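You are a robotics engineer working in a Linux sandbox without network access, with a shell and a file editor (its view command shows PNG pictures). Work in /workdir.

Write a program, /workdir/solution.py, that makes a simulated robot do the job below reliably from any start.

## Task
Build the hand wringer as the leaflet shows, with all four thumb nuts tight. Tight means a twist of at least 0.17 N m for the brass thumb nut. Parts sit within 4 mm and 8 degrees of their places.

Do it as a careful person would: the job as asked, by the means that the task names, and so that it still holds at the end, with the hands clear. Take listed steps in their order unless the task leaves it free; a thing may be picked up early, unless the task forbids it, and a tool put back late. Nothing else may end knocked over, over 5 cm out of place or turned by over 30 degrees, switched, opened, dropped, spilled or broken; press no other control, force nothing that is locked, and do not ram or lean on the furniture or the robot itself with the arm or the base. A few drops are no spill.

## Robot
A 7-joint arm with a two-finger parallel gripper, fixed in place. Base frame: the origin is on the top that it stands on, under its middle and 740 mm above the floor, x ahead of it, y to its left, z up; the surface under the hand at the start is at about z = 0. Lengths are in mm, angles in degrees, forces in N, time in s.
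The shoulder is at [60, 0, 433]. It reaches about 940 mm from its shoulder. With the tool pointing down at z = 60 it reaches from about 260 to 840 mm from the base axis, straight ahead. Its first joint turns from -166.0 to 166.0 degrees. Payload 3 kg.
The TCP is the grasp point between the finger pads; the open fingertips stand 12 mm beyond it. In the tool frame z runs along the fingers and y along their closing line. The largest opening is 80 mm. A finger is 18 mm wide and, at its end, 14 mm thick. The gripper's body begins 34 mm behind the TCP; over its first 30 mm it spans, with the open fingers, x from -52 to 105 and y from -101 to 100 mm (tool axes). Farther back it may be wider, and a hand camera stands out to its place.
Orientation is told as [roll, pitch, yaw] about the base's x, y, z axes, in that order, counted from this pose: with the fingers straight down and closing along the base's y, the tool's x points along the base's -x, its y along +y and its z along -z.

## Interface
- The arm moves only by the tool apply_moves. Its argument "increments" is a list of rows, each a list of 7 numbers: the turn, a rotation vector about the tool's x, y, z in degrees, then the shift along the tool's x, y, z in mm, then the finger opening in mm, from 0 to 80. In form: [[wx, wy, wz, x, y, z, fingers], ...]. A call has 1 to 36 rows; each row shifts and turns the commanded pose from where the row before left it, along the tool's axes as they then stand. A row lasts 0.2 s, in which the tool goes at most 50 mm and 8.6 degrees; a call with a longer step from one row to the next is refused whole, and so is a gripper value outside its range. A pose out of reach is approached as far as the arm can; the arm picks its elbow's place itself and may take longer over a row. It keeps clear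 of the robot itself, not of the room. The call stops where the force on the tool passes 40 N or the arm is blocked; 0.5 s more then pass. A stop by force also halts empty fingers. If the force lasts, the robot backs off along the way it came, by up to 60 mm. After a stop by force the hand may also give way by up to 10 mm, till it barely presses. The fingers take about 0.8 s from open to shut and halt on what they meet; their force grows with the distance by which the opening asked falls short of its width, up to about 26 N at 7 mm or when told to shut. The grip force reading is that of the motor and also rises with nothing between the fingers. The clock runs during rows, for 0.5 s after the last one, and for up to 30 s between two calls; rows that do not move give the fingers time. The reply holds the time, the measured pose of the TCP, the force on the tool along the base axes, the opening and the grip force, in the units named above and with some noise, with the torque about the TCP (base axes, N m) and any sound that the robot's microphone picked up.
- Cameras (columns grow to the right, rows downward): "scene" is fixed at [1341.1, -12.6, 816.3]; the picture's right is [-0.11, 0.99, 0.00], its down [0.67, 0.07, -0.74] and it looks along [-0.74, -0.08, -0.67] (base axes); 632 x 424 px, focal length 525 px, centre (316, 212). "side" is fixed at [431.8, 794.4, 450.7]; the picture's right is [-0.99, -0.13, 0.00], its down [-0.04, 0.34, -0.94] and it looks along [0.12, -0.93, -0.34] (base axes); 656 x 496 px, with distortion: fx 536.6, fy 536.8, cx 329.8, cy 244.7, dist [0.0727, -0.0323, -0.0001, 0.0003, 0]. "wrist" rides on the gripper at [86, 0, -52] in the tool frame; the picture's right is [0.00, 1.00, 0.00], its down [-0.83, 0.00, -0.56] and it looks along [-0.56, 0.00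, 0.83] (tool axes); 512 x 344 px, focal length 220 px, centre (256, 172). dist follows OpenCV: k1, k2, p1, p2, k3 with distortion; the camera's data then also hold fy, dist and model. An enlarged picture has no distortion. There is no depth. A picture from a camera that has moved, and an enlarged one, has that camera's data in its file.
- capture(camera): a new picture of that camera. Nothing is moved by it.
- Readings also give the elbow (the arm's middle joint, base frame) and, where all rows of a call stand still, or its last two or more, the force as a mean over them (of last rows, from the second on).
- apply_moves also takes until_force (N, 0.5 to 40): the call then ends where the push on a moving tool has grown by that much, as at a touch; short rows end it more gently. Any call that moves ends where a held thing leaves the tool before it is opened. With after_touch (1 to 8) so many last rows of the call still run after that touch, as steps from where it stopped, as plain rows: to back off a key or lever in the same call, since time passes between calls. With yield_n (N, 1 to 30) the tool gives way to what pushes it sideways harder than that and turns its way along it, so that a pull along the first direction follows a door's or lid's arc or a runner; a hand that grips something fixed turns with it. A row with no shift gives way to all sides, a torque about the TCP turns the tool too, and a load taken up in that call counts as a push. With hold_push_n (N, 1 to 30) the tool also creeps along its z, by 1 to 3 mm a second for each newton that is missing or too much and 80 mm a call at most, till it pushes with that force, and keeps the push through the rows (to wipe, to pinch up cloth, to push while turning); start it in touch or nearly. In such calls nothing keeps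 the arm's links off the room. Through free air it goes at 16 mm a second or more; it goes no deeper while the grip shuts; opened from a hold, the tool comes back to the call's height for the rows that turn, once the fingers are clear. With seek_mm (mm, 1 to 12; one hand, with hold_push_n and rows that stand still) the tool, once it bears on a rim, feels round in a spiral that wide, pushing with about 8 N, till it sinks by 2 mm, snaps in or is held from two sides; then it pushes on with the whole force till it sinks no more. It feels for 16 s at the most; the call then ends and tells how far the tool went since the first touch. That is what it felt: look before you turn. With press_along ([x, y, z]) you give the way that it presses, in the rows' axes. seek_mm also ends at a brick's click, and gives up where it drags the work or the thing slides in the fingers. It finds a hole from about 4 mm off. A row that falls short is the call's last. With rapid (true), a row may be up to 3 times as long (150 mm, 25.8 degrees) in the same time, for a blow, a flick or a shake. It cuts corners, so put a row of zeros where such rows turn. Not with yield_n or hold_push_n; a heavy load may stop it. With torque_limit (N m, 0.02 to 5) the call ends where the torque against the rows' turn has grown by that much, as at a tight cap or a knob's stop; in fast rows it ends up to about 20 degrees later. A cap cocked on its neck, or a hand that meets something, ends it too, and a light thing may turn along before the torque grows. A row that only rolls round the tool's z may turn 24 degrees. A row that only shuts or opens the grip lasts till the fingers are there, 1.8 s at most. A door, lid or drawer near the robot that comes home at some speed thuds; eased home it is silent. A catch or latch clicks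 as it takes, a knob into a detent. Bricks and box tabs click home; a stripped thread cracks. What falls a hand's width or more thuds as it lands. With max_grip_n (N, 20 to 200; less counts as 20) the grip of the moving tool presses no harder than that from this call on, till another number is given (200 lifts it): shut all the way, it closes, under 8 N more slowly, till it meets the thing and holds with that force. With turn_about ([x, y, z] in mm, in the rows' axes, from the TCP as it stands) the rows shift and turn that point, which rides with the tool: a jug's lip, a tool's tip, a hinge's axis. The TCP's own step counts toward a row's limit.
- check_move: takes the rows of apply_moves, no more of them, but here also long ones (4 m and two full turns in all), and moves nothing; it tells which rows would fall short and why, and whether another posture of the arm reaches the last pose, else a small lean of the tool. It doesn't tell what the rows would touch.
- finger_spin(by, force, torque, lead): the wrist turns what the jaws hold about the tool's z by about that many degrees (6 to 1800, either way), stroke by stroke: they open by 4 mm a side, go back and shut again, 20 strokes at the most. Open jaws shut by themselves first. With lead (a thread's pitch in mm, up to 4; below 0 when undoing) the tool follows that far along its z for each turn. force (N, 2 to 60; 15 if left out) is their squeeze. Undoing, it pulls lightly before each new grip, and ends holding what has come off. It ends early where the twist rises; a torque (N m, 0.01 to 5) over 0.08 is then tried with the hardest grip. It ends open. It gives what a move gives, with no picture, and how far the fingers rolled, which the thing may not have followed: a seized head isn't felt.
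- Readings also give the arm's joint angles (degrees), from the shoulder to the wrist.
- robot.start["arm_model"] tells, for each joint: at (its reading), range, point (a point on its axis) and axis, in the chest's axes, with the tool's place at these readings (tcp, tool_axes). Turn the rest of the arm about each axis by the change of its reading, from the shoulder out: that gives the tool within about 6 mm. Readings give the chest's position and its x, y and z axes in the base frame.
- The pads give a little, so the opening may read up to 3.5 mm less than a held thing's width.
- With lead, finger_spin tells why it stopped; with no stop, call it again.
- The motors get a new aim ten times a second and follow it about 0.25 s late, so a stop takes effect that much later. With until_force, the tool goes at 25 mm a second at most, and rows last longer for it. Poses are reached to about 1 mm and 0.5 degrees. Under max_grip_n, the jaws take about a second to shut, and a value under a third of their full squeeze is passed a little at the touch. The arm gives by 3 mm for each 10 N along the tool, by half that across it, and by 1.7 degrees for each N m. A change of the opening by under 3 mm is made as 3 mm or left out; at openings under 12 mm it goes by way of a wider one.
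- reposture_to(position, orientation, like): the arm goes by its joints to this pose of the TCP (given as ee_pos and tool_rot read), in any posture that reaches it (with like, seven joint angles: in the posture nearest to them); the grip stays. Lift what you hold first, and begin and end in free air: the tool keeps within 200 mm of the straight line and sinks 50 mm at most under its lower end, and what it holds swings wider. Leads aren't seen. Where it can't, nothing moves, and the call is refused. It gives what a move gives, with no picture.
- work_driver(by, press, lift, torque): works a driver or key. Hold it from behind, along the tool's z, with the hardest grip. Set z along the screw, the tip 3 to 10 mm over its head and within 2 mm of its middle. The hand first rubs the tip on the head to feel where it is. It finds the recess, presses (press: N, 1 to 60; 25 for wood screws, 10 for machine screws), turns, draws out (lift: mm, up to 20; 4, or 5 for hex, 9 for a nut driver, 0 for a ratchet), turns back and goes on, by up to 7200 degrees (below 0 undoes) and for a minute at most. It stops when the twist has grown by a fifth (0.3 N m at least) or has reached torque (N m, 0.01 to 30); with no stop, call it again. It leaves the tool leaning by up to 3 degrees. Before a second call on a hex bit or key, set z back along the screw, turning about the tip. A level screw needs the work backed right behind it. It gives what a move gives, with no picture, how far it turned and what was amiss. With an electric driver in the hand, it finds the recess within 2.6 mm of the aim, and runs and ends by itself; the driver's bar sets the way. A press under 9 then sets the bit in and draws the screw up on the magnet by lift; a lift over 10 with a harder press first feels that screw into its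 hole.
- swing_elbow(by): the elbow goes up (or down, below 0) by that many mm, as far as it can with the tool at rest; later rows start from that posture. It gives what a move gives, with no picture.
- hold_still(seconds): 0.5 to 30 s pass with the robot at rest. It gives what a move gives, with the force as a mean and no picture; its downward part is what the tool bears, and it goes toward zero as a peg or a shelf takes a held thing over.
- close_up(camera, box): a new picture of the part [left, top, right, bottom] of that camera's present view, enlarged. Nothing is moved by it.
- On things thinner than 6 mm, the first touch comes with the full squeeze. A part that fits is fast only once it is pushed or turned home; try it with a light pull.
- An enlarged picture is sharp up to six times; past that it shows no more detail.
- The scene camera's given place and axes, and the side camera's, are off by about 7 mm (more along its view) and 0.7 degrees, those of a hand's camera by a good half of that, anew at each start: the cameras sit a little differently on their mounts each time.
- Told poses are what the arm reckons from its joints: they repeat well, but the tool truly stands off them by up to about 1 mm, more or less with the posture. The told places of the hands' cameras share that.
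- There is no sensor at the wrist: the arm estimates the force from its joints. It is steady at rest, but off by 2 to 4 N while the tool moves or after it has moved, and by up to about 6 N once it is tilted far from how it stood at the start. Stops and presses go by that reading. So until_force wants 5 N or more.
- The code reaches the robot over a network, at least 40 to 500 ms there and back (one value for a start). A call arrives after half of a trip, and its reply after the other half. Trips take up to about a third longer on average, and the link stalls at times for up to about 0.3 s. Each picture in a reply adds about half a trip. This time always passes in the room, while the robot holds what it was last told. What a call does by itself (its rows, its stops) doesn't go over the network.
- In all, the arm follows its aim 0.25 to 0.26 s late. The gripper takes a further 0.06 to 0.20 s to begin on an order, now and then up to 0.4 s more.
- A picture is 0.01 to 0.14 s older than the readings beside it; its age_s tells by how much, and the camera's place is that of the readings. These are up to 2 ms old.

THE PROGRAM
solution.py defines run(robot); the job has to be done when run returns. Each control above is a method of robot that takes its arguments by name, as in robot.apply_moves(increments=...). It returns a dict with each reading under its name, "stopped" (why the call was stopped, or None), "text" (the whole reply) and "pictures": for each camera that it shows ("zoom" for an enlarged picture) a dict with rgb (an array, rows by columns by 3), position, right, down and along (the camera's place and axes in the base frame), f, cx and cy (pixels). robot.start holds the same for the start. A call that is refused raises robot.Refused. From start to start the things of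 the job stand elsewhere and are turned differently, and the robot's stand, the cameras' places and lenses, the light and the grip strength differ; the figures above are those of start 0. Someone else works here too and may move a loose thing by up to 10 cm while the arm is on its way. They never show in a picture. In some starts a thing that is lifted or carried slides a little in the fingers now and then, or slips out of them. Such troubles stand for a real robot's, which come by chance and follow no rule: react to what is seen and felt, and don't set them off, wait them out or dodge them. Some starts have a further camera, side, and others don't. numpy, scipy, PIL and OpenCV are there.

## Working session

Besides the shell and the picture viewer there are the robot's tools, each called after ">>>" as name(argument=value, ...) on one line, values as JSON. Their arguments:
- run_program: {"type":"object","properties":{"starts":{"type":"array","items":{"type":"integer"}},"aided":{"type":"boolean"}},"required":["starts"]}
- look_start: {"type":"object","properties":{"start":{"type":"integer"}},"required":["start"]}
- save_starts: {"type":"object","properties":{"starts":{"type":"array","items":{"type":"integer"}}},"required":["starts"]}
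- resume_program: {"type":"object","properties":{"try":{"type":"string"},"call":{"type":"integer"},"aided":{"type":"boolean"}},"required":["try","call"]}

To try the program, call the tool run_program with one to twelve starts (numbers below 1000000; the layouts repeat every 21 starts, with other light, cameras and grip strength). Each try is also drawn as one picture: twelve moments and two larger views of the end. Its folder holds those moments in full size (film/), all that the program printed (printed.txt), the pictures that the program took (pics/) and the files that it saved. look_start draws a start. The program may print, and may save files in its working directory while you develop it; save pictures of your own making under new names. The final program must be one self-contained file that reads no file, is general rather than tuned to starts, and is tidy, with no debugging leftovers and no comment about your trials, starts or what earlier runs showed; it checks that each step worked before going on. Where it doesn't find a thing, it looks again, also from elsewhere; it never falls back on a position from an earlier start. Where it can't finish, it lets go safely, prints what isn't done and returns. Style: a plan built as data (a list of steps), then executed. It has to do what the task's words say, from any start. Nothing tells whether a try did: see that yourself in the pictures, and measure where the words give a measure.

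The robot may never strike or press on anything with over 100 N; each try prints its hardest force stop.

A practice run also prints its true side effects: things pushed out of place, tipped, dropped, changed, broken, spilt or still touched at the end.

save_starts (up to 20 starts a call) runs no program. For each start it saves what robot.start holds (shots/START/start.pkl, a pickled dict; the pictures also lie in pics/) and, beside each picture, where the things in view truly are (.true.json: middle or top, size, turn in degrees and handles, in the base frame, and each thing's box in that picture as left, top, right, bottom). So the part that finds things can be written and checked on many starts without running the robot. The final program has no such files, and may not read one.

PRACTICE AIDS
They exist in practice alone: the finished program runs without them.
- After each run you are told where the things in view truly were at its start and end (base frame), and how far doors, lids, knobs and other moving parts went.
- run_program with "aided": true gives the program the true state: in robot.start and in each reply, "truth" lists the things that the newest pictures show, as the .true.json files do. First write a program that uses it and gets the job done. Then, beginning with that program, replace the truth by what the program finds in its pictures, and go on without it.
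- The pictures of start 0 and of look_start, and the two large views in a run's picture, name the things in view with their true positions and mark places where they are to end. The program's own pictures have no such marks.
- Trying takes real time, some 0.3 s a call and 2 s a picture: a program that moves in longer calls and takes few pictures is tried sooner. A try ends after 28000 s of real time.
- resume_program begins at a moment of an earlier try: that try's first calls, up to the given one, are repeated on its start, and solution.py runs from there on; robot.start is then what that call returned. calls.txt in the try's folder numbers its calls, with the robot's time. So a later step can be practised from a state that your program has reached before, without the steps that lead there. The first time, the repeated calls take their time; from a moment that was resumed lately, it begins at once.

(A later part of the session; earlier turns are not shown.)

```bash
cd /workdir; cat src/50_eyes.py
```

```text
# ---------------------------------------------------------------- finding things

FOUND = 0.4  # the score from which a fit counts
LIKELY = 0.3  # the same, for a thing that is known to be there
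SURE = 0.55  # the same, for a thing that may be anywhere
CERTAIN = 0.65  # the same, for a thing that may have fallen into its seat
LYING = (3, 3, 0.7, 0.2, 0.2, 5)  # how far a thing that lies flat may be off its guessed place, in mm and degrees
SEATED = (2, 2, 3, 2, 2, 3)
HELD = (0.7, 0.4, 0.4, 0.5, 0.7, 0.7)
SLID = (3, 0.4, 3, 0.7, 5, 0.7)


def blobs(mask):
    """The pixels of each patch of a mask, the largest first."""
    count, labels = cv2.connectedComponents(cv2.morphologyEx(mask.astype(np.uint8), cv2.MORPH_OPEN, np.ones((3, 3))))
    return sorted((np.argwhere(labels == k)[:, ::-1] for k in range(1, count)), key=len, reverse=True)


def fits(shape, views, guesses, shifts, step, sigma, pivot=np.eye(4), count=5):
    """Scores and places of a shape that lies at one of the guesses, moved by one of the shifts.

    sigma tells how it may then still move, about pivot in its own frame. Further views may be a little off the first.
    """
    def to_camera(x, k):
        return shifted(intos[k] @ guess @ pivot @ twist(x) @ back, np.r_[x[4 + 2 * k:6 + 2 * k], 0] if k else 0)

    intos, back = [inverse(view.camera) for view in views], inverse(pivot)
    yield 0.0, guesses[0]
    for guess in search(shape, views, guesses, shifts, step, count):
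        x, share = adjust(shape, views, to_camera, np.r_[sigma, [0.5, 0.5] * (len(views) - 1)], 2.5 * step)
        place = guess @ pivot @ twist(x) @ back
        core = carry(place, shape.core)
        colours = np.concatenate([view.at(view.fill, core[view.shows(core)]) for view in views])
        yield share * min(1.0, 0.5 + (colours.mean() if len(colours) else 0.5)), place


def best_fit(shape, view, *arguments):
    return max(fits(shape, [view], *arguments), key=lambda fit: fit[0])


def fit_lying(kind, view, place, spread, turn, sigma=LYING):
    """Fits a thing that has kept its tilt, up to spread mm and turn degrees off the place."""
    step, upright = max(1.0, kind.size / 70, spread / 20), abs(place[2, 2]) > 0.99
    turns = grid([min(turn, kind.period / 2) if upright else turn], np.degrees(3 * step / kind.size))[:, 0]
    guesses = [turned(place, angle * Z, carry(place, kind.shape.middle)) for angle in turns]
    return best_fit(kind.shape, view, guesses, grid((spread, spread, 0), step), step, sigma, pose(turn=place[:3, :3].T))


def carve(kind, views, point, scene):
    """Where the room is that a kind's colour takes up near a point in all the views, and its longest direction; or None."""
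    reach, votes = 0.6 * kind.size + 15, []
    points = point + grid((reach, reach, max(36, 0.6 * reach)), max(1.5, kind.size / 60))
    points = points[(points[:, 2] > 0) & (sum(view.at(view.fill, points) > 0.5 for view in views) > 1)]
    for view in views:
        known = view.at(scene.look_alikes(view, kind), points) | ~view.shows(points)
        votes.append(np.where(known, 0.1, view.at(view.fill, points) + 0.03))
    weights = np.prod(votes, 0)
    if (weights > 0.05).sum() < 10:
        return None
    for _ in range(5):
        near = weights * np.exp(-(np.linalg.norm(points - point, axis=1) / (0.7 * kind.size)) ** 4)
        point = np.average(points, 0, near)
    return point, np.linalg.eigh(np.cov(points.T, aweights=near))[1][:, -1]


def fit_tumbled(kind, views, point, axis, scene):
    """Fits a thing that lies in any attitude at about this point, or along this axis if it is long."""
    def doubt(place):
        """The toll for a place in which the thing would float, stick in another or be hidden for the most part."""
        misfit = max(scene.gap(shape, place), -scene.gap(shape, place, scene.strewn() + scene.riders()))
        shown = max(view.shows(carry(place, shape.core)).mean() for view in views)
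        return 0.06 * np.clip(misfit - 1, 0, 4) + max(0, 0.6 - shown)

    def best(guesses):
        sigma = (4, 4, 4, 10 if kind.flip else 0.01, 10, 10 if kind.period else 0.01)
        return max(((score - doubt(place), place) for score, place in fits(shape, views, guesses, shifts, step, sigma, pivot, 14)),
                   key=lambda fit: fit[0])

    shape, step, pivot = kind.shape, max(1.5, kind.size / 50), pose(kind.shape.middle)
    if kind.size > 100:
        ends = np.degrees([(np.arctan2(a * axis[1], a * axis[0]), -np.arcsin(a * axis[2])) for a in SIDES])
        turns = [spin(yaw * Z) @ spin(tilt * Y) @ spin(roll * X) for end in ends[:1 + (kind.period == 360)]
                 for yaw, tilt in end + grid((3, 3), 3) for roll in grid([min(kind.flip / 2, 90)], 22.5)[:, 0]]
        shifts = grid((8 * step, 2 * step, 3 * step), step) @ np.array([axis, np.cross(Z, axis), Z])
    else:
        yaws = np.arange(0, 360, 15 if kind.size < 50 else 10)
        turns = [spin(yaw * Z) for yaw in yaws[yaws <= kind.period]]
        turns += [turn @ spin(180 * X) for turn in turns if kind.flip == 360]
        turns += [spin(yaw * Z) @ spin(tilt * spin(way * Z) @ X) for yaw in yaws
                  for tilt in np.arange(30, min(kind.flip / 2, 150) + 1, 30) for way in range(0, kind.period or 1, 30)]
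        shifts = grid((4 * step, 4 * step, 2 * step), step)
    guesses = [pose(point - step * Z, turn) @ inverse(pivot) for turn in turns]
    guesses = [shifted(guess, max(0, step - carry(guess, shape.hull)[:, 2].min()) * Z) for guess in guesses]
    score, place = best(guesses)
    if kind is TRAY:  # upturned, it shows no edges that it would not show upright
        score_over, over = best([turned(place, 180 * place[:3, 0], carry(place, shape.middle))])
        return (score_over, over) if score_over > score + 0.18 else (score, place)
    return score, place


def settled(kind, place):
    """The place of a thing, set right where it all but lies on a face on the table or in the rack."""
    shape, face = kind.shape, np.abs(place[2, :3]).argmax()
    up = place[:3, face] * np.sign(place[2, face])
    level = turned(place, np.degrees(np.cross(up, Z)), carry(place, shape.middle))
    for drop in (carry(level, shape.hull)[:, 2].min(), *[level[2, 3] - kind.rest] * bool(kind.rest)):
        if np.abs(carry(shifted(level, -drop * Z) - place, shape.hull)).max() < 2.5:
            return shifted(level, -drop * Z)
    return place


def overview(picture):
    """The places of the frame and of the leaflet in a picture of the whole bench; None for one that is not found.

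    Seen from before the leaflet, the frame's x points to the right.
    """
    view = View(picture)
    view.table = np.median(view.hues, (0, 1))
    view.cover([(STAND.shape, np.eye(4)), (shoulder_shape(), np.eye(4))])
    view.fill = view.likeness(GREEN)
    for blob in blobs(view.fill > 0.5)[:2]:
        guess = flat(*view.on_level(blob.mean(0), 30)[:2])
        score, frame = fit_lying(FRAME, view, guess, 50, 90, (8, 8, 5, 0.3, 0.3, 4))
        if score > FOUND:
            break
    else:
        return None, None
    light, window = np.ascontiguousarray(view.hues[..., 2]), np.ones((int(view.f / 45) | 1,) * 2, np.uint8)
    around = grid((200, 100, 0), 25)
    table = np.median(view.sample(light, view.project(carry(frame, around[np.abs(around[:, 0]) > 140]))[None]))
    paper = cv2.morphologyEx(light, cv2.MORPH_CLOSE, window)
    view.fill = cv2.blur(((paper > table + 0.2) & (paper - cv2.erode(light, window) > 0.25)).astype(np.float32), window.shape)
    guesses = [frame @ flat(0, 0, 0, side) @ flat(0, 200, 0, yaw) for side in (0, 180) for yaw in range(-40, 41, 4)]
    score, leaflet = best_fit(LEAFLET.shape, view, guesses, grid((300, 300, 0), 12), 12, (10, 10, 5, 0.5, 0.5, 4))
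    if (inverse(frame) @ leaflet)[1, 3] < 0:
        frame = frame @ flat(0, 0, 0, 180)
    if score < SURE or FRAME.shape.gap(LEAFLET.shape, inverse(frame) @ leaflet, 20) < 10:
        return levelled(frame, 0), None
    return levelled(frame, 0), levelled(frame, 0) @ levelled(inverse(frame) @ leaflet, 0)


class Eyes:
    """The camera on the hand: lens is its told pose in the tool's frame, mount the correction to it."""

    def __init__(self, robot, arm, scene):
        self.robot, self.arm, self.scene = robot, arm, scene
        self.wide = View(robot.start["pictures"]["wrist"])
        self.lens, self.mount = inverse(arm.tool) @ self.wide.told, np.eye(4)
        self.table = None

    def picture(self, points=None):
        """A new picture, enlarged to the points if there are any."""
        self.arm.settle()
        if points is None:
            return View(self.robot.capture(camera="wrist")["pictures"]["wrist"], self.mount)
        size = self.wide.size
        pixels = np.clip(self.wide.pixels(carry(inverse(self.arm.tool @ self.lens @ self.mount), points)), 0, size)
        half = np.clip((np.ptp(pixels, axis=0) / size).max(), 0.17, 1) * size / 2
        middle = np.clip((pixels.min(0) + pixels.max(0)) / 2, half, size - half)
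        reply = self.robot.close_up(camera="wrist", box=np.r_[middle - half, middle + half].tolist())
        return View(reply["pictures"]["zoom"], self.mount)

    def bodies(self, *skip):
        """All that can hide something from the camera."""
        fingers = (hand_shape(round(self.arm.width), False), self.arm.tool)
        return [fingers] + [(thing.kind.shape, thing.place) for thing in self.scene.things if thing not in skip]

    def expect(self, thing, view):
        """Prepares a view for fitting the thing."""
        if view.table is None:
            view.gauge(self.table, [(thing.kind.shape, thing.place), *self.bodies()[1:]])
        view.fill = view.likeness(thing.kind.colour)
        view.cover(self.bodies(thing))
        return view

    def close_view(self, thing, margin):
        """A new picture of a thing and a margin round it, prepared for fitting the thing."""
        corners = thing.kind.shape.corners
        return self.expect(thing, self.picture(carry(thing.place, corners + margin * np.sign(corners - corners.mean(0)))))

    def viewpoints(self, points, distance, skip, load, best_pitch):
        """Postures that show the points from this distance, the best first; with a load, the camera may look past it."""
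        camera, target, found = self.lens @ self.mount, (points.min(0) + points.max(0)) / 2, []
        bearing = np.degrees(np.arctan2(*(target - self.arm.points[0])[1::-1]))
        for pitch, turn, aside in itertools.product((20, 0, 35, -15), range(0, 360, 30), (0, 0.6, -0.6) if load else (0,)):
            axes = spin((bearing + turn) * Z) @ DOWN @ spin(pitch * Y)
            eye = target - distance * axes @ camera[:3, :3] @ unit(Z + aside * X)
            tool = pose(eye - axes @ camera[:3, 3], axes)
            wrist = carry(inverse(self.scene.frame.place) @ tool, WRIST)
            joints = self.arm.posture(tool) if tool[2, 3] > 125 and wrist[1] < SHELF else None
            if joints is None or not self.arm.at_ease(joints) or self.scene.clearance(joints, self.arm.width, load) < 22:
                continue
            bodies = [(hand_shape(round(self.arm.width), False), tool)] + self.bodies(*skip, load and load.thing)[1:]
            if load:
                bodies.append((load.thing.kind.shape, tool @ load.in_hand))
            seen = in_sight(points, eye, bodies) & self.wide.inside(self.wide.pixels(carry(inverse(tool @ camera), points)), 10)
            found.append((abs(pitch - best_pitch) / 200 + np.abs(joints - self.arm.joints).sum() / 2000 - seen.mean(), joints))
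        return [joints for _, joints in sorted(found, key=lambda pair: pair[0])]

    def learn_table(self, view):
        """Takes the table's hues from around the frame."""
        around = grid((200, 130, 0), 10)
        pixels = view.project(carry(self.scene.frame.place, around[(np.abs(around) > (150, 95, 0)).any(1)]))
        self.table = np.median(view.sample(view.hues, pixels[view.inside(pixels)][None])[0], 0)

    def calibrate(self, views):
        """Finds the camera's mount and the frame's place from several views of the frame; tells how well they fit."""
        def to_camera(x, k):
            return inverse(views[k].camera @ twist(x[:6])) @ frame @ twist(x[6:])

        def misses(x):
            return np.concatenate([x / sigma] + [0.3 * (views[k].pixels(carry(to_camera(x, k), points)) - pixels).ravel()
                                                 for k, points, pixels in sightings])

        frame, sigma, sightings = self.scene.frame.place, np.array([5, 5, 5, 0.6, 0.6, 0.6, 10, 10, 0.1, 0.02, 0.02, 3]), []
        for k, view in enumerate(views):
            view.gauge(self.table, [])
            view.fill = view.likeness(GREEN)
            score, place = best_fit(FRAME.shape, view, [frame], grid((18, 18, 12), 2), 2, (5, 5, 5, 1, 1, 1.5))
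            points, pixels, _ = view.outline(FRAME.shape, inverse(view.camera) @ place)
            if score > FOUND:
                sightings.append((k, points[::20], pixels[::20]))
        rough = least_squares(misses, np.zeros(12), loss="soft_l1").x
        x, share = adjust(FRAME.shape, views, lambda x, k: to_camera(rough + x, k), sigma, 1.5)
        self.mount = self.mount @ twist((rough + x)[:6])
        self.scene.move_frame(levelled(frame @ twist((rough + x)[6:]), 0))
        return share

    def locate(self, thing, spread, turn, view=None):
        """Looks for a thing near its place; returns the score and the place, with the height and the tilt as they were."""
        view = self.expect(thing, view) if view else self.close_view(thing, spread + 2)
        score, place = fit_lying(thing.kind, view, thing.place, spread, turn)
        before, after = (carry(T, thing.kind.shape.middle) for T in (thing.place, place))
        yaw = yaw_of(place @ inverse(thing.place))
        return score, shifted(turned(thing.place, yaw * Z, before), (after - before) * (1, 1, 0))

    def identify(self, kinds, overall, blob):
        """The best score for one of these kinds at a blob of a picture, and the thing if it lies there in full view."""
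        patches = [overall.on_level(blob, kind.rest + 8) for kind in kinds]
        middles = [(points.min(0) + points.max(0)) / 2 for points in patches]
        span, size = np.ptp(patches[0], axis=0).max() / 2, max(kind.size for kind in kinds)
        view = self.picture(middles[0] + grid((1, 1, 0), 1) * (span + 0.25 * size + 6))
        fits = [(*self.locate(Thing(kind, flat(x, y, kind.rest)), max(8, 0.2 * kind.size, span - 0.4 * kind.size), 180, view), kind)
                for kind, (x, y, _) in zip(kinds, middles)]
        score, place, kind = max(fits, key=lambda fit: fit[0])
        clear = self.scene.gap(kind.shape, place, self.scene.all_of(RACK), table=False) > -2
        whole = view.shows(carry(place, kind.shape.skin)).mean() > 0.8
        return score * clear, Thing(kind, place) if score > SURE and clear and whole else None

    def spot(self, view, missing):
        """Adds the missing things that lie in a view as they were laid out; returns the points that stay in doubt."""
        doubts = [np.zeros((0, 3))]
        for colour in (BLUE, WOOD, PALE, GREEN, RED, BRASS, BLACK):
            mask = view.likeness(colour) > 0.5
            while kinds := [kind for kind in missing() if kind.colour is colour]:
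                view.cover(self.bodies())
                for shape, place in self.bodies()[1:]:
                    mask &= ~view.silhouette(shape, place, 1)
                blob = next(iter(blobs(mask)), None)
                if blob is None:
                    break
                mask[blob[:, 1], blob[:, 0]] = False
                points, size = view.on_level(blob, kinds[0].rest + 8), kinds[0].size
                width, length = sorted(cv2.minAreaRect(points[:, :2].astype(np.float32))[1])
                ragged = size > 100 and len(blob) < 0.45 * np.prod(cv2.minAreaRect(blob.astype(np.float32))[1])
                if ragged or not (7 < width < 100 and 0.25 * size < length < 1.3 * size + 50) or view.shows(points).mean() < 0.6:
                    continue
                whole = view.inside(blob, 3).all() and np.linalg.norm(points - view.camera[:3, 3], axis=1).min() < 560
                score, thing = self.identify(kinds, view, blob) if whole else (FOUND, None)
                if thing:
                    self.scene.add(thing)
                elif score > LIKELY:
                    doubts.append(points)
        view.cover(self.bodies())
        return np.vstack(doubts)

    def suspects(self, view, kind):
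        """The points at which a lost thing may lie: where a view shows its colour, and not on a known thing."""
        eye = view.camera[:3, 3]
        for blob in blobs((view.likeness(kind.colour) > 0.5) & ~self.scene.look_alikes(view, kind)):
            ray = unit(view.on_level(blob.mean(0), 0) - eye)
            points = eye + np.arange(20, 620, 3)[:, None] * ray
            hits = points[self.scene.distance(points) < 0]
            if len(hits) and in_sight(hits[:1], eye, self.bodies()[:1])[0]:
                sides = np.sort(cv2.minAreaRect(blob.astype(np.float32))[1]) + 1
                width, length = sides * carry(inverse(view.camera), hits[0])[2] / view.f
                if width > 7 and 0.4 * kind.size < length < 1.4 * kind.size + 20 and len(blob) > 0.4 * sides.prod():
                    yield hits[0] - 12 * ray

    def in_hand(self, load, spread):
        """Fits the held part, which may have slid and swung between the jaws; returns the score and its pose in them.

        A picture hardly tells how far off the part is: unless it has clearly slid, it keeps its distance.
        """
        view = self.close_view(load.thing, spread + 2)
        shape, size, tool = load.thing.kind.shape, load.thing.kind.size, view.told @ inverse(self.lens)
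        step, pivot, into = max(0.8, size / 160), inverse(load.in_hand), inverse(view.camera) @ tool
        swings = grid([2.5 * spread * min(1, 60 / size)], np.degrees(3 * step / size))[:, 0]
        guesses = [tool @ twist((0, 0, 0, 0, angle, 0)) @ load.in_hand for angle in swings]
        stayed = best_fit(shape, view, [tool @ load.in_hand], np.zeros((1, 3)), step, HELD, pivot)
        slid = best_fit(shape, view, guesses, grid((spread, 0, spread), step) @ tool[:3, :3].T, step, SLID, pivot)
        score, motion = stayed[0], inverse(tool) @ stayed[1] @ pivot
        if slid[0] > stayed[0] + 0.04:
            score, motion = slid[0], inverse(tool) @ slid[1] @ pivot
            start = np.r_[motion[:3, 3], spin_of(motion)]
            motion = twist(adjust(shape, [view], lambda x, _: into @ twist(x) @ load.in_hand, SLID, 0, start)[0])
        middle = carry(load.in_hand, shape.corners.mean(0))
        shift, ray = carry(motion, middle) - middle, unit(carry(motion, middle) - inverse(into)[:3, 3])
        if np.linalg.norm(np.cross(shift, ray)) < 1.3 and abs(shift @ ray) < 5.5:
            motion = shifted(motion, -0.9 * (shift @ ray) * ray)
        return score, motion @ load.in_hand

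    def frame_near(self, x, span, spread):
        """Fits the frame by its piece round x, as it shows from here; returns the score and its place."""
        frame, skin = self.scene.frame, FRAME.shape.skin
        view = self.expect(frame, self.picture(carry(frame.place, skin[np.abs(skin[:, 0] - x) < span] * (1.05, 1.05, 1))))
        return best_fit(FRAME.shape, view, [levelled(frame.place, 0)], grid((spread, spread, 0), 1), 1, (2, 2, 1, 0.1, 0.1, 0.3))

    def seated(self, thing):
        """Fits a part that is in its seat or a little over it; returns the score and how far it is off, in mm and degrees.

        Up to 2 mm along the line of sight are put down to the picture.
        """
        view = self.close_view(thing, 16)
        score, place = best_fit(thing.kind.shape, view, [shifted(thing.place, 4 * Z)], grid((2, 2, 7), 1), 1, SEATED)
        ray = unit((place - view.camera)[:3, 3])
        return score, *apart(thing.place, shifted(place, np.clip((thing.place - place)[:3, 3] @ ray, -2, 2) * ray))
```

```bash
cd /workdir; cat src/70_job.py
```

```text
# ---------------------------------------------------------------- doing the job

TRIES = 10
TIGHT = 0.185  # N m: the twist that a nut has to stand
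LEAD, STROKE = 1.0, 255.0


class Job:
    """load is what the jaws hold, bench the outline of the used part of the table, drawn how far the rack has come."""

    def __init__(self, robot):
        self.robot, self.arm = robot, Arm(robot)
        self.scene = Scene(self.arm, [Thing(STAND, np.eye(4))])
        self.eyes, self.planner = Eyes(robot, self.arm, self.scene), Planner(self.arm, self.scene)
        self.load, self.bench, self.drawn = None, None, 0.0
        self.built, self.trouble = {}, None

    # ------------------------------------------------------------ moving

    def check(self, stopped):
        """Raises a setback if the last move was stopped, or if the load has left the jaws."""
        if self.load and self.arm.width < self.load.grip.width - 6:
            thing, self.load = self.load.thing, None
            self.forget([thing], self.arm.tool)
            raise Setback(f"the {thing.kind.name} has slipped out of the jaws")
        if self.load:
            self.load.thing.place = self.arm.tool @ self.load.in_hand
        if stopped:
            raise Setback(f"the arm was stopped: {stopped}")

    def move(self, tool, mm=15.0):
        self.check(self.arm.slide(tool, mm))

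    def feel(self, tool, mm=5.0, force=10.0):
        """Moves slowly toward a pose till it touches something; tells how far it is left from the pose."""
        left = apart(self.arm.tool, tool)[0]
        while True:
            before, stopped = left, self.arm.slide(tool, mm, until_force=force)
            self.check(None)
            left = apart(self.arm.tool, tool)[0]
            if not stopped or left < 1.5 or left > before - 1.5:
                return left

    def travel(self, joints):
        arm = self.arm
        route = None if joints is None else self.scene.route(joints, arm.width, self.load)
        if route is None:
            raise Setback("there is no free way for the arm")
        up, down = route
        for posture in up:
            self.move(arm.forward(posture)[0])
        self.check(arm.swing(down[0]))
        for posture in down[1:]:
            self.move(arm.forward(posture)[0], 12)

    def face(self, points, distance, skip=(), unlike=(), pitch=20):
        """Brings the camera to where it sees the points, with the tool turned otherwise than in the poses unlike."""
        for farther in (0, 50, 100, 160):
            postures = [joints for joints in self.eyes.viewpoints(points, distance + farther, skip, self.load, pitch)
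                        if all(apart(self.arm.forward(joints)[0], tool)[1] > 70 for tool in unlike)]
            for joints in postures[:3]:
                if self.scene.route(joints, self.arm.width, self.load):
                    return self.travel(joints)
        raise Setback("the camera can't be brought there")

    # ------------------------------------------------------------ looking round

    def look_over(self):
        """Finds the frame and the leaflet, moving the arm out of the picture if need be."""
        arm, picture = self.arm, self.robot.start["pictures"]["scene"]
        for share in (1.0, 0.55, 0.8, None):
            frame, leaflet = overview(picture)
            if leaflet is not None:
                self.scene.things += [Thing(FRAME, frame), Thing(LEAFLET, leaflet)]
                return
            if share:
                self.move(shifted(arm.tool, (315 - arm.tool[2, 3]) * Z))
                target = (arm.tool if frame is None else frame)[:3, 3] * (share, share, 0)
                target *= max(1, 330 / np.linalg.norm(target))
                joints = arm.posture(pose(target + 315 * Z, arm.tool[:3, :3]))
                if joints is not None:
                    self.check(arm.swing(joints))
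                picture = self.robot.capture(camera="scene")["pictures"]["scene"]
        raise Setback("the frame and the leaflet are not to be seen")

    def find_frame(self, spread, turn):
        frame = self.scene.frame
        for distance in (380, 440, 330):
            self.face(carry(frame.place, FRAME.shape.corners), distance, [frame])
            view = self.eyes.picture()
            self.eyes.learn_table(view)
            score, place = self.eyes.locate(frame, spread, turn, view)
            if score > FOUND:
                self.scene.move_frame(place)
                return view
            spread, turn = 130, 45
        raise Setback("the frame is not to be seen")

    def orient(self):
        """Finds the frame, the leaflet and how the camera sits on the hand."""
        scene, eyes = self.scene, self.eyes
        scene.things[1:] = []
        self.look_over()
        leaflet, before = scene.all_of(LEAFLET)[0], scene.frame.place
        behind = (inverse(before) @ self.arm.tool)[1, 3] - 120
        if behind > 0:
            self.move(shifted(self.arm.tool, -behind * before[:3, 1]))
        views = [self.find_frame(45, 6)]
        leaflet.place = scene.frame.place @ inverse(before) @ leaflet.place
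        for side, count in ((1, 4), (-1, 2)):
            cheek, taken = carry(scene.frame.place, grid((0, 25, 0), 25) + (side * 112, 0, 130)), []
            with contextlib.suppress(Setback):
                for _ in range(count):
                    self.face(cheek, 150, [scene.frame], taken)
                    taken.append(self.arm.tool)
                    views.append(eyes.picture())
        if len(views) < 4 or eyes.calibrate(views) < FOUND:
            raise Setback("the views of the frame don't agree")
        self.face(carry(leaflet.place, grid((230, 20, 0), 20) - 20 * Y), 380)
        score, place = eyes.locate(leaflet, 25, 5, eyes.picture())
        if score > FOUND:
            leaflet.place = place

    def missing(self):
        """The kinds of which the plan needs more than are known."""
        wanted = collections.Counter(step.kind for step in PLAN)
        return [kind for kind, count in wanted.items() if len(self.scene.all_of(kind)) < count]

    def forget(self, things, place):
        """Strikes things off the scene, to be looked for from this place outward."""
        self.scene.things = [thing for thing in self.scene.things if thing not in things]
        self.trouble = place[:3, 3] * (1, 1, 0)

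    def examine(self, kind, point):
        """Looks at a point from up to three sides, and adds the thing to the scene if it lies there."""
        scene, tools, views, span = self.scene, [], [], 0.5 * kind.size + 22
        with contextlib.suppress(Setback):
            for _ in range(3):
                self.face(point + grid((span / 2, span / 2, 0), span / 4), 215 + 0.4 * kind.size, unlike=tools, pitch=0)
                tools.append(self.arm.tool)
                view = self.eyes.picture(point + grid((1, 1, 1), 1) * (span, span, 20))
                views.append(self.eyes.expect(Thing(kind, pose(point)), view))
        room = len(views) > 1 and carve(kind, views, point, scene)
        score, place = fit_tumbled(kind, views, *room, scene) if room else (0, None)
        if score > (SURE if kind.size > 100 else FOUND):
            crossed = [t for t in scene.things if t.kind is not RACK and kind.shape.gap(t.kind.shape, inverse(place) @ t.place, 0) < -3]
            if all(t.kind.grips and t.seat is None for t in crossed):
                self.forget(crossed, place)
                scene.add(Thing(kind, settled(kind, place)))

    def find_anew(self, thing):
        """Looks how a thing has come to lie."""
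        self.forget([thing], thing.place)
        self.examine(thing.kind, carry(thing.place, thing.kind.shape.middle))
        self.survey()

    def call_roll(self, view, unchecked):
        """Looks again at the unchecked parts in a view that lie near the place of trouble or don't show their colour."""
        for thing in [thing for thing in self.scene.strewn() if thing in unchecked]:
            core = carry(thing.place, thing.kind.shape.core)
            view.cover(self.eyes.bodies(thing))
            if view.shows(core).mean() < 0.8 or apart(thing.place, view.camera)[0] > 450:
                continue
            unchecked.remove(thing)
            if np.linalg.norm(core - self.trouble, axis=1).min() < 60 or view.at(view.likeness(thing.kind.colour), core).mean() < 0.5:
                score, thing.place = self.eyes.locate(thing, 10, 15)
                if score < SURE:
                    self.scene.things.remove(thing)
        view.cover(self.eyes.bodies())

    def retrieve(self, view, tried):
        """Examines the points of a view at which a lost thing may lie, but for those tried."""
        suspects = [(kind, point) for kind in self.missing() for point in self.eyes.suspects(view, kind)]
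        for kind, point in sorted(suspects, key=lambda suspect: np.linalg.norm(suspect[1] - self.trouble)):
            if kind in self.missing() and all(np.linalg.norm(point - other) > 18 for other in tried[kind]):
                tried[kind].append(point)
                self.examine(kind, point)
        return np.zeros((0, 3))

    def survey(self):
        """Looks over the bench, from the place of trouble outward, till all parts are known or it has been everywhere."""
        scene, eyes, first = self.scene, self.eyes, self.bench is None
        tried, unchecked = collections.defaultdict(list), scene.strewn()
        points = carry(scene.frame.place, grid((690, 300, 0), 30) + (0, -60, 8 if first else 18))
        points = points[(np.linalg.norm((points - self.arm.points[0])[:, :2], axis=1) < 900) & (points[:, 0] > 120)]
        x, y, _ = carry(inverse(scene.all_of(LEAFLET)[0].place), points).T
        points = points[(np.abs(x) > 220) | (y < -5)]
        points = points[in_sight(points, np.array([600, 0, 5000]), eyes.bodies()[1:]) if first else scene.distance(points) > 2]
        seed = scene.frame.place[:3, 3] if self.trouble is None else self.trouble
        weights, leads = np.exp(-np.linalg.norm(points - seed, axis=1) / 160), np.zeros(len(points), bool)
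        near = np.linalg.norm(points[:, None] - points, axis=2) < 110
        for look in range(16):
            if look and not self.missing():
                break
            patch = near[np.argmax(near @ (weights * np.where(leads, 100, 1)))]
            unseen = patch & (first | (weights > 0.1 * weights[patch].max()))
            weights[patch] *= 0.2
            leads[patch] = False
            try:
                self.face(points[unseen], 340)
            except Setback:
                weights[patch] *= 0.01
                continue
            view = eyes.picture()
            view.gauge(eyes.table, eyes.bodies()[1:])
            view.cover(eyes.bodies())
            self.trouble = seed
            if not first:
                self.call_roll(view, unchecked)
            doubts = eyes.spot(view, self.missing) if first else self.retrieve(view, tried)
            doubted = np.linalg.norm(points[:, None] - doubts[::5], axis=2).min(1, initial=99) < 45
            seen = view.inside(view.project(points), 20) & (np.linalg.norm(points - view.camera[:3, 3], axis=1) < 500)
            for shift in grid((12, 12, 0), 12)[::2]:
                seen &= view.shows(points + shift)
            weights[seen & ~doubted] *= 0.01
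            leads |= doubted
        self.trouble = None
        if first:
            corners = [carry(thing.place, thing.kind.shape.corners) for thing in scene.things[1:]]
            self.bench = ConvexHull(np.vstack([[np.zeros(3)], *corners])[:, :2]).equations

    # ------------------------------------------------------------ taking and laying down

    def go_over(self, thing, joints, opening):
        """Brings the hand over a thing and takes a close look at it; tells how far off it was, in mm and degrees."""
        if self.scene.clearance(self.arm.joints, opening) > 5:
            self.arm.jaws(opening)
        self.travel(joints)
        score, place = self.eyes.locate(thing, 8, 12)
        if score < FOUND:
            self.forget([thing], thing.place)
            raise Setback(f"the {thing.kind.name} is no longer where it lay")
        if not thing.kind.period and abs(place[2, 2]) > 0.99:
            place = pose(place[:3, 3], thing.place[:3, :3])
        off = apart(thing.place, place)
        self.scene.move(thing, place)
        return off

    def reach_for(self, take):
        """Brings the open jaws round a thing."""
        arm, thing = self.arm, take.thing
        distance, angle = self.go_over(thing, take.joints, take.opening)
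        if distance > 2.5 or angle > 3:
            take = self.planner.take(thing, take.grip)
            if take is None:
                raise Setback(f"the {thing.kind.name} has to be taken another way")
        tool = thing.place @ take.grip.tool
        if abs(take.opening - arm.opening) > 1:
            arm.jaws(take.opening)
        self.move(between(tool, tool @ standoff(thing.kind), 0.6), 10)
        if self.feel(tool) > 3:
            self.planner.failed.append(tool)
            self.trouble = tool[:3, 3]
            raise Setback(f"something is in the way of the jaws at the {thing.kind.name}")

    def grasp(self, take):
        arm, thing, grip = self.arm, take.thing, take.grip
        self.reach_for(take)
        arm.jaws(0)
        if not -5 < arm.width - grip.width < 2:
            self.planner.failed.append(arm.tool)
            self.trouble = arm.tool[:3, 3]
            arm.jaws(take.opening)
            raise Setback(f"the jaws have not closed on the {thing.kind.name}")
        in_hand = inverse(grip.tool)
        in_hand[[0, 2], 3] = (inverse(arm.tool) @ thing.place)[[0, 2], 3]
        self.load = Load(thing, in_hand, grip, thing.place)

    def lift(self):
        if self.feel(shifted(self.arm.tool, LIFT * Z), force=25) > 4:
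            raise Setback(f"the {self.load.thing.kind.name} is caught")

    def let_go(self, place):
        self.load.thing.place, width, self.load = place, self.load.grip.width, None
        self.arm.jaws(width + 5)

    def withdraw(self, kind):
        """Draws the open jaws back from a thing on the table."""
        self.feel(self.arm.tool @ pose((0, 0, -20)), force=15)
        self.move(self.arm.tool @ standoff(kind) @ pose((0, 0, 20)))

    def lay_down(self, place):
        """Lays the load at a place; if it has slid so that the hand has no room there, as if it had not slid."""
        thing, grip = self.load.thing, self.load.grip
        tool = place @ inverse(self.load.in_hand)
        if not self.planner.follow([shifted(tool, LIFT * Z), tool], grip.width + 5, [thing]):
            tool = place @ grip.tool
        if max(np.array(apart(self.arm.tool, tool)) - (LIFT, 0)) > 5:
            joints = self.arm.posture(tool)
            self.travel(None if joints is None else self.arm.solve(shifted(tool, LIFT * Z), joints))
        if self.feel(shifted(tool, 6 * Z), 2.5, 7) < 1.5:
            self.feel(shifted(tool, -Z), 1, 7)
        self.let_go(place)
        self.withdraw(thing.kind)

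    def turn_over(self, tools, place):
        """Lays the held tray over its far end; from then on it is to be laid at the place."""
        self.travel(self.arm.posture(tools[0]))
        short = self.feel(tools[1], 3, 7)
        grip = self.load.grip.swivelled(self.load.grip.swivel)
        self.load = Load(self.load.thing, inverse(grip.tool), grip, place)
        for tool in tools[2:]:
            self.move(shifted(tool, short * Z), 8)

    def lay_aside(self, thing):
        take = self.planner.any_take(thing)
        place = take and self.planner.spot(take, self.bench)
        if place is None:
            return False
        self.grasp(take)
        self.lift()
        if take.grip.swivel:
            self.turn_over(self.planner.turnover(take), place)
        self.lay_down(place)
        if take.grip.face:
            self.find_anew(thing)
        return True

    def nudge(self, thing):
        """Slides a hemmed-in thing to where it can be taken; tells whether there is a way to."""
        nudge = self.planner.nudge(thing)
        if nudge is None:
            return False
        if self.go_over(thing, nudge.joints, 0)[0] < 3:
            self.arm.jaws(0)
            self.feel(shifted(nudge.tool, 6 * Z))
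            self.feel(shifted(nudge.tool, -2 * Z), 2, 6)
            self.arm.drag(nudge.shift)
            thing.place = shifted(thing.place, nudge.shift)
            self.feel(shifted(self.arm.tool, 6 * Z), force=15)
            self.withdraw(thing.kind)
            self.find_anew(thing)
        return True

    def haul(self, take, distance):
        """Draws the rack along by its top roller."""
        self.grasp(take)
        start, origin, way = self.arm.tool, self.load.origin, self.scene.riders()[0].place[:3, 1]
        self.feel(shifted(start, distance * way), force=18)
        gone = (self.arm.tool - start)[:3, 3] @ way
        self.let_go(origin)
        self.scene.move(take.thing, shifted(origin, gone * way))
        self.drawn += gone
        self.withdraw(TOP_ROLLER)

    def make_room(self, step):
        """Moves things till the step's part can be taken, and returns how to take it."""
        planner = self.planner
        for turn in range(12):
            if turn < 6 and (thing := planner.astray()) and self.lay_aside(thing):
                continue
            if step.kind in ROLLERS and (haul := planner.haul(step, self.drawn)) and haul[1]:
                self.haul(*haul)
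                continue
            if take := planner.ways(step):
                return take
            thing = planner.in_the_way(step, self.drawn)
            if not (thing and self.lay_aside(thing)) and not any(self.nudge(t) for t in self.scene.strewn() if t.kind is step.kind):
                break
        for thing in self.scene.loose(step.kind):
            self.forget([thing], thing.place)
        raise Setback(f"the arm can't get at the {step.kind.name}")

    # ------------------------------------------------------------ building in

    def sight_frame(self, step, spread):
        """Measures the frame round the step's seat."""
        score, frame = self.eyes.frame_near(step.seat[0], 45 + step.kind.size / 2, spread)
        if score < FOUND:
            self.find_frame(130, 45)
            raise Setback("the frame is no longer where it stood")
        self.scene.move_frame(frame)

    def sight_load(self, spread):
        """Measures how the held part sits in the jaws."""
        load = self.load
        score, in_hand = self.eyes.in_hand(load, spread)
        if score < LIKELY:
            raise Setback(f"the {load.thing.kind.name} doesn't sit in the jaws as it should")
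        load.in_hand, load.thing.place = in_hand, self.arm.tool @ in_hand

    def build_in(self, step):
        arm, load = self.arm, self.load
        put = min(self.planner.puts(step, load.grip, [load.thing]), default=None,
                  key=lambda put: put.cost + 0.03 * abs(put.joints[6] - arm.joints[6]))
        if put is None:
            raise Setback(f"the {step.kind.name} can't be built in with this grip")

        def tool_at(height):
            return self.planner.over_seat(step, put.turn, height) @ unrolled(step.kind, load.grip) @ inverse(load.in_hand)

        def short():
            return (arm.tool - tool_at(step.release))[2, 3]

        def sight_load(spread):
            self.sight_load(spread)
            joints = arm.solve(tool_at(step.release), put.joints)
            if joints is None or self.planner.beside(without=[load.thing]).scene.clearance(joints, load.grip.width) < -0.5:
                load.tries = 0
                raise Setback(f"the {step.kind.name} has slid in the jaws")

        self.travel(put.joints)
        if step.aside:
            self.move(shifted(arm.tool, step.aside * self.scene.frame.place[:3, 1]))
        sight_load(6)
        self.sight_frame(step, 6)
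        self.move(tool_at(clear_height(step.kind) - 3), 10)
        if self.feel(tool_at(step.entry + 7)) > 3:
            raise Setback(f"the {step.kind.name} has met something over its seat")
        sight_load(2)
        if step.kind is not BOARD:
            self.sight_frame(step, 2)
        self.move(tool_at(step.entry + 3), 6)
        if self.feel(tool_at(max(step.entry - 6, step.release)), 1, 12) < 1.5:
            self.feel(tool_at(step.release), 4, 12)
        if short() > step.slack / 2:
            arm.seek()
            self.feel(shifted(arm.tool, -max(0, short()) * Z), 4, 12)
        if short() > step.slack:
            raise Setback(f"the {step.kind.name} doesn't go into its seat")
        self.built[step], load.thing.seat = load.thing, flat(*step.seat, put.turn)
        self.let_go(self.scene.frame.place @ load.thing.seat)
        self.rise()

    def inspect(self, step, thing, play=3.5, least=SURE):
        """Whether a part sits in its seat to within play mm and fits with the least score, as seen from up to three sides."""
        tools = []
        for _ in range(3):
            self.face(carry(thing.place, thing.kind.shape.skin[::7]), 60 + max(90, thing.kind.size), [thing], tools)
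            tools.append(self.arm.tool)
            self.sight_frame(step, 3)
            score, distance, angle = self.eyes.seated(thing)
            if score > least and distance < play and angle < 7:
                return True
        return False

    def has_fallen_in(self, step):
        """Whether a part that was lost near its seat lies in it."""
        thing = Thing(step.kind, self.scene.frame.place @ flat(*step.seat), flat(*step.seat))
        if step.kind in self.missing() and self.trouble is not None and np.linalg.norm((self.trouble - thing.place[:3, 3])[:2]) < 60:
            self.scene.things.append(thing)
            try:
                if self.inspect(step, thing, least=CERTAIN):
                    self.built[step] = thing
            finally:
                if step not in self.built:
                    self.scene.things.remove(thing)
        return step in self.built

    def fit(self, step):
        """Builds in the step's part, and makes sure that it sits in its place."""
        if step not in self.built and not self.load:
            if self.has_fallen_in(step):
                return
            if step.kind in self.missing() or self.trouble is not None:
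                self.survey()
            self.grasp(self.make_room(step))
            self.lift()
            self.load.tries = 1
        if self.load:
            self.build_in(step)
        thing = self.built[step]
        if not self.inspect(step, thing):
            self.forget([self.built.pop(step)], thing.place)
            raise Setback(f"the {step.kind.name} doesn't sit in its seat")

    def tighten(self, step):
        """Runs a nut down its thread till the pads slip on it, and tries its twist."""
        arm, nut, grip = self.arm, self.built[step], NUT.grips[0]
        put = min(self.planner.puts(step, grip, [nut]), default=None, key=lambda put: put.cost + 0.1 * abs(put.joints[6] - arm.mid_roll))
        if put is None:
            raise Setback("the jaws can't get at the nut")
        opening = grip.width + 10
        arm.jaws(opening)
        self.travel(put.joints)
        self.sight_frame(step, 6)
        if self.feel(self.planner.over_seat(step, put.turn, step.seat[2] - step.thread / 2) @ grip.tool, 3) > 2:
            raise Setback("something is in the way of the jaws at the nut")
        self.check(arm.roll((arm.mid_roll - STROKE / 2 - put.joints[6], opening)))
        start, needed, tight = arm.aim, int((360 * step.thread / LEAD + 120) / STROKE), False
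        for stroke in range(needed + 4):
            self.check(arm.roll((STROKE, 0), (-STROKE, opening)))
            if stroke >= needed:
                tight = arm.resists(TIGHT)
                self.check(arm.roll((yaw_of(inverse(arm.aim) @ start), opening)))
                if tight:
                    break
        self.check(arm.roll((STROKE / 2, opening)))
        nut.seat[2, 3] = step.seat[2] - step.thread
        self.scene.move_frame(self.scene.frame.place)
        self.rise()
        if not tight or not self.inspect(step, nut, 2.5):
            raise Setback("the nut is not yet tight")

    # ------------------------------------------------------------ setbacks

    def rise(self):
        """Lifts the hand straight up, gently at first."""
        self.feel(shifted(self.arm.tool, 25 * Z), force=15)
        self.move(shifted(self.arm.tool, max(0, 200 - self.arm.tool[2, 3]) * Z))

    def recover(self):
        """Brings the hand clear after a setback; a load that has no tries left is laid back, to be taken anew."""
        if self.arm.tool[2, 3] < 250:
            self.feel(shifted(self.arm.tool, 25 * Z), force=15)
        if self.load and self.load.tries:
            self.load.tries -= 1
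        elif self.load:
            self.planner.failed.append(self.load.origin @ self.load.grip.tool)
            self.lay_down(self.load.origin)

    def persist(self, action, *arguments):
        """Does something, beginning anew after each setback; tells whether it got done."""
        for attempt in range(TRIES):
            try:
                if attempt:
                    self.recover()
                action(*arguments)
                return True
            except Setback as setback:
                print(f"Setback: {setback}.")
        return False

    def finish(self):
        """Lays what the jaws still hold back, or else down where it is, and takes the hand clear."""
        if self.load:
            with contextlib.suppress(Setback):
                self.lay_down(self.load.origin)
        if self.load:
            self.feel(shifted(self.arm.tool, -self.arm.tool[2, 3] * Z), 3, 7)
            self.let_go(self.load.thing.place)
        self.move(shifted(self.arm.tool, max(0, 280 - self.arm.tool[2, 3]) * Z))


def run(robot):
    job, todo = Job(robot), list(PLAN)
    if job.persist(job.orient):
        while todo and job.persist(job.fit, todo[0]) and (not todo[0].thread or job.persist(job.tighten, todo[0])):
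            todo.pop(0)
    job.persist(job.finish)
    print("Not done: " + "; ".join(map(str, todo)) if todo else "The wringer is built.")
```

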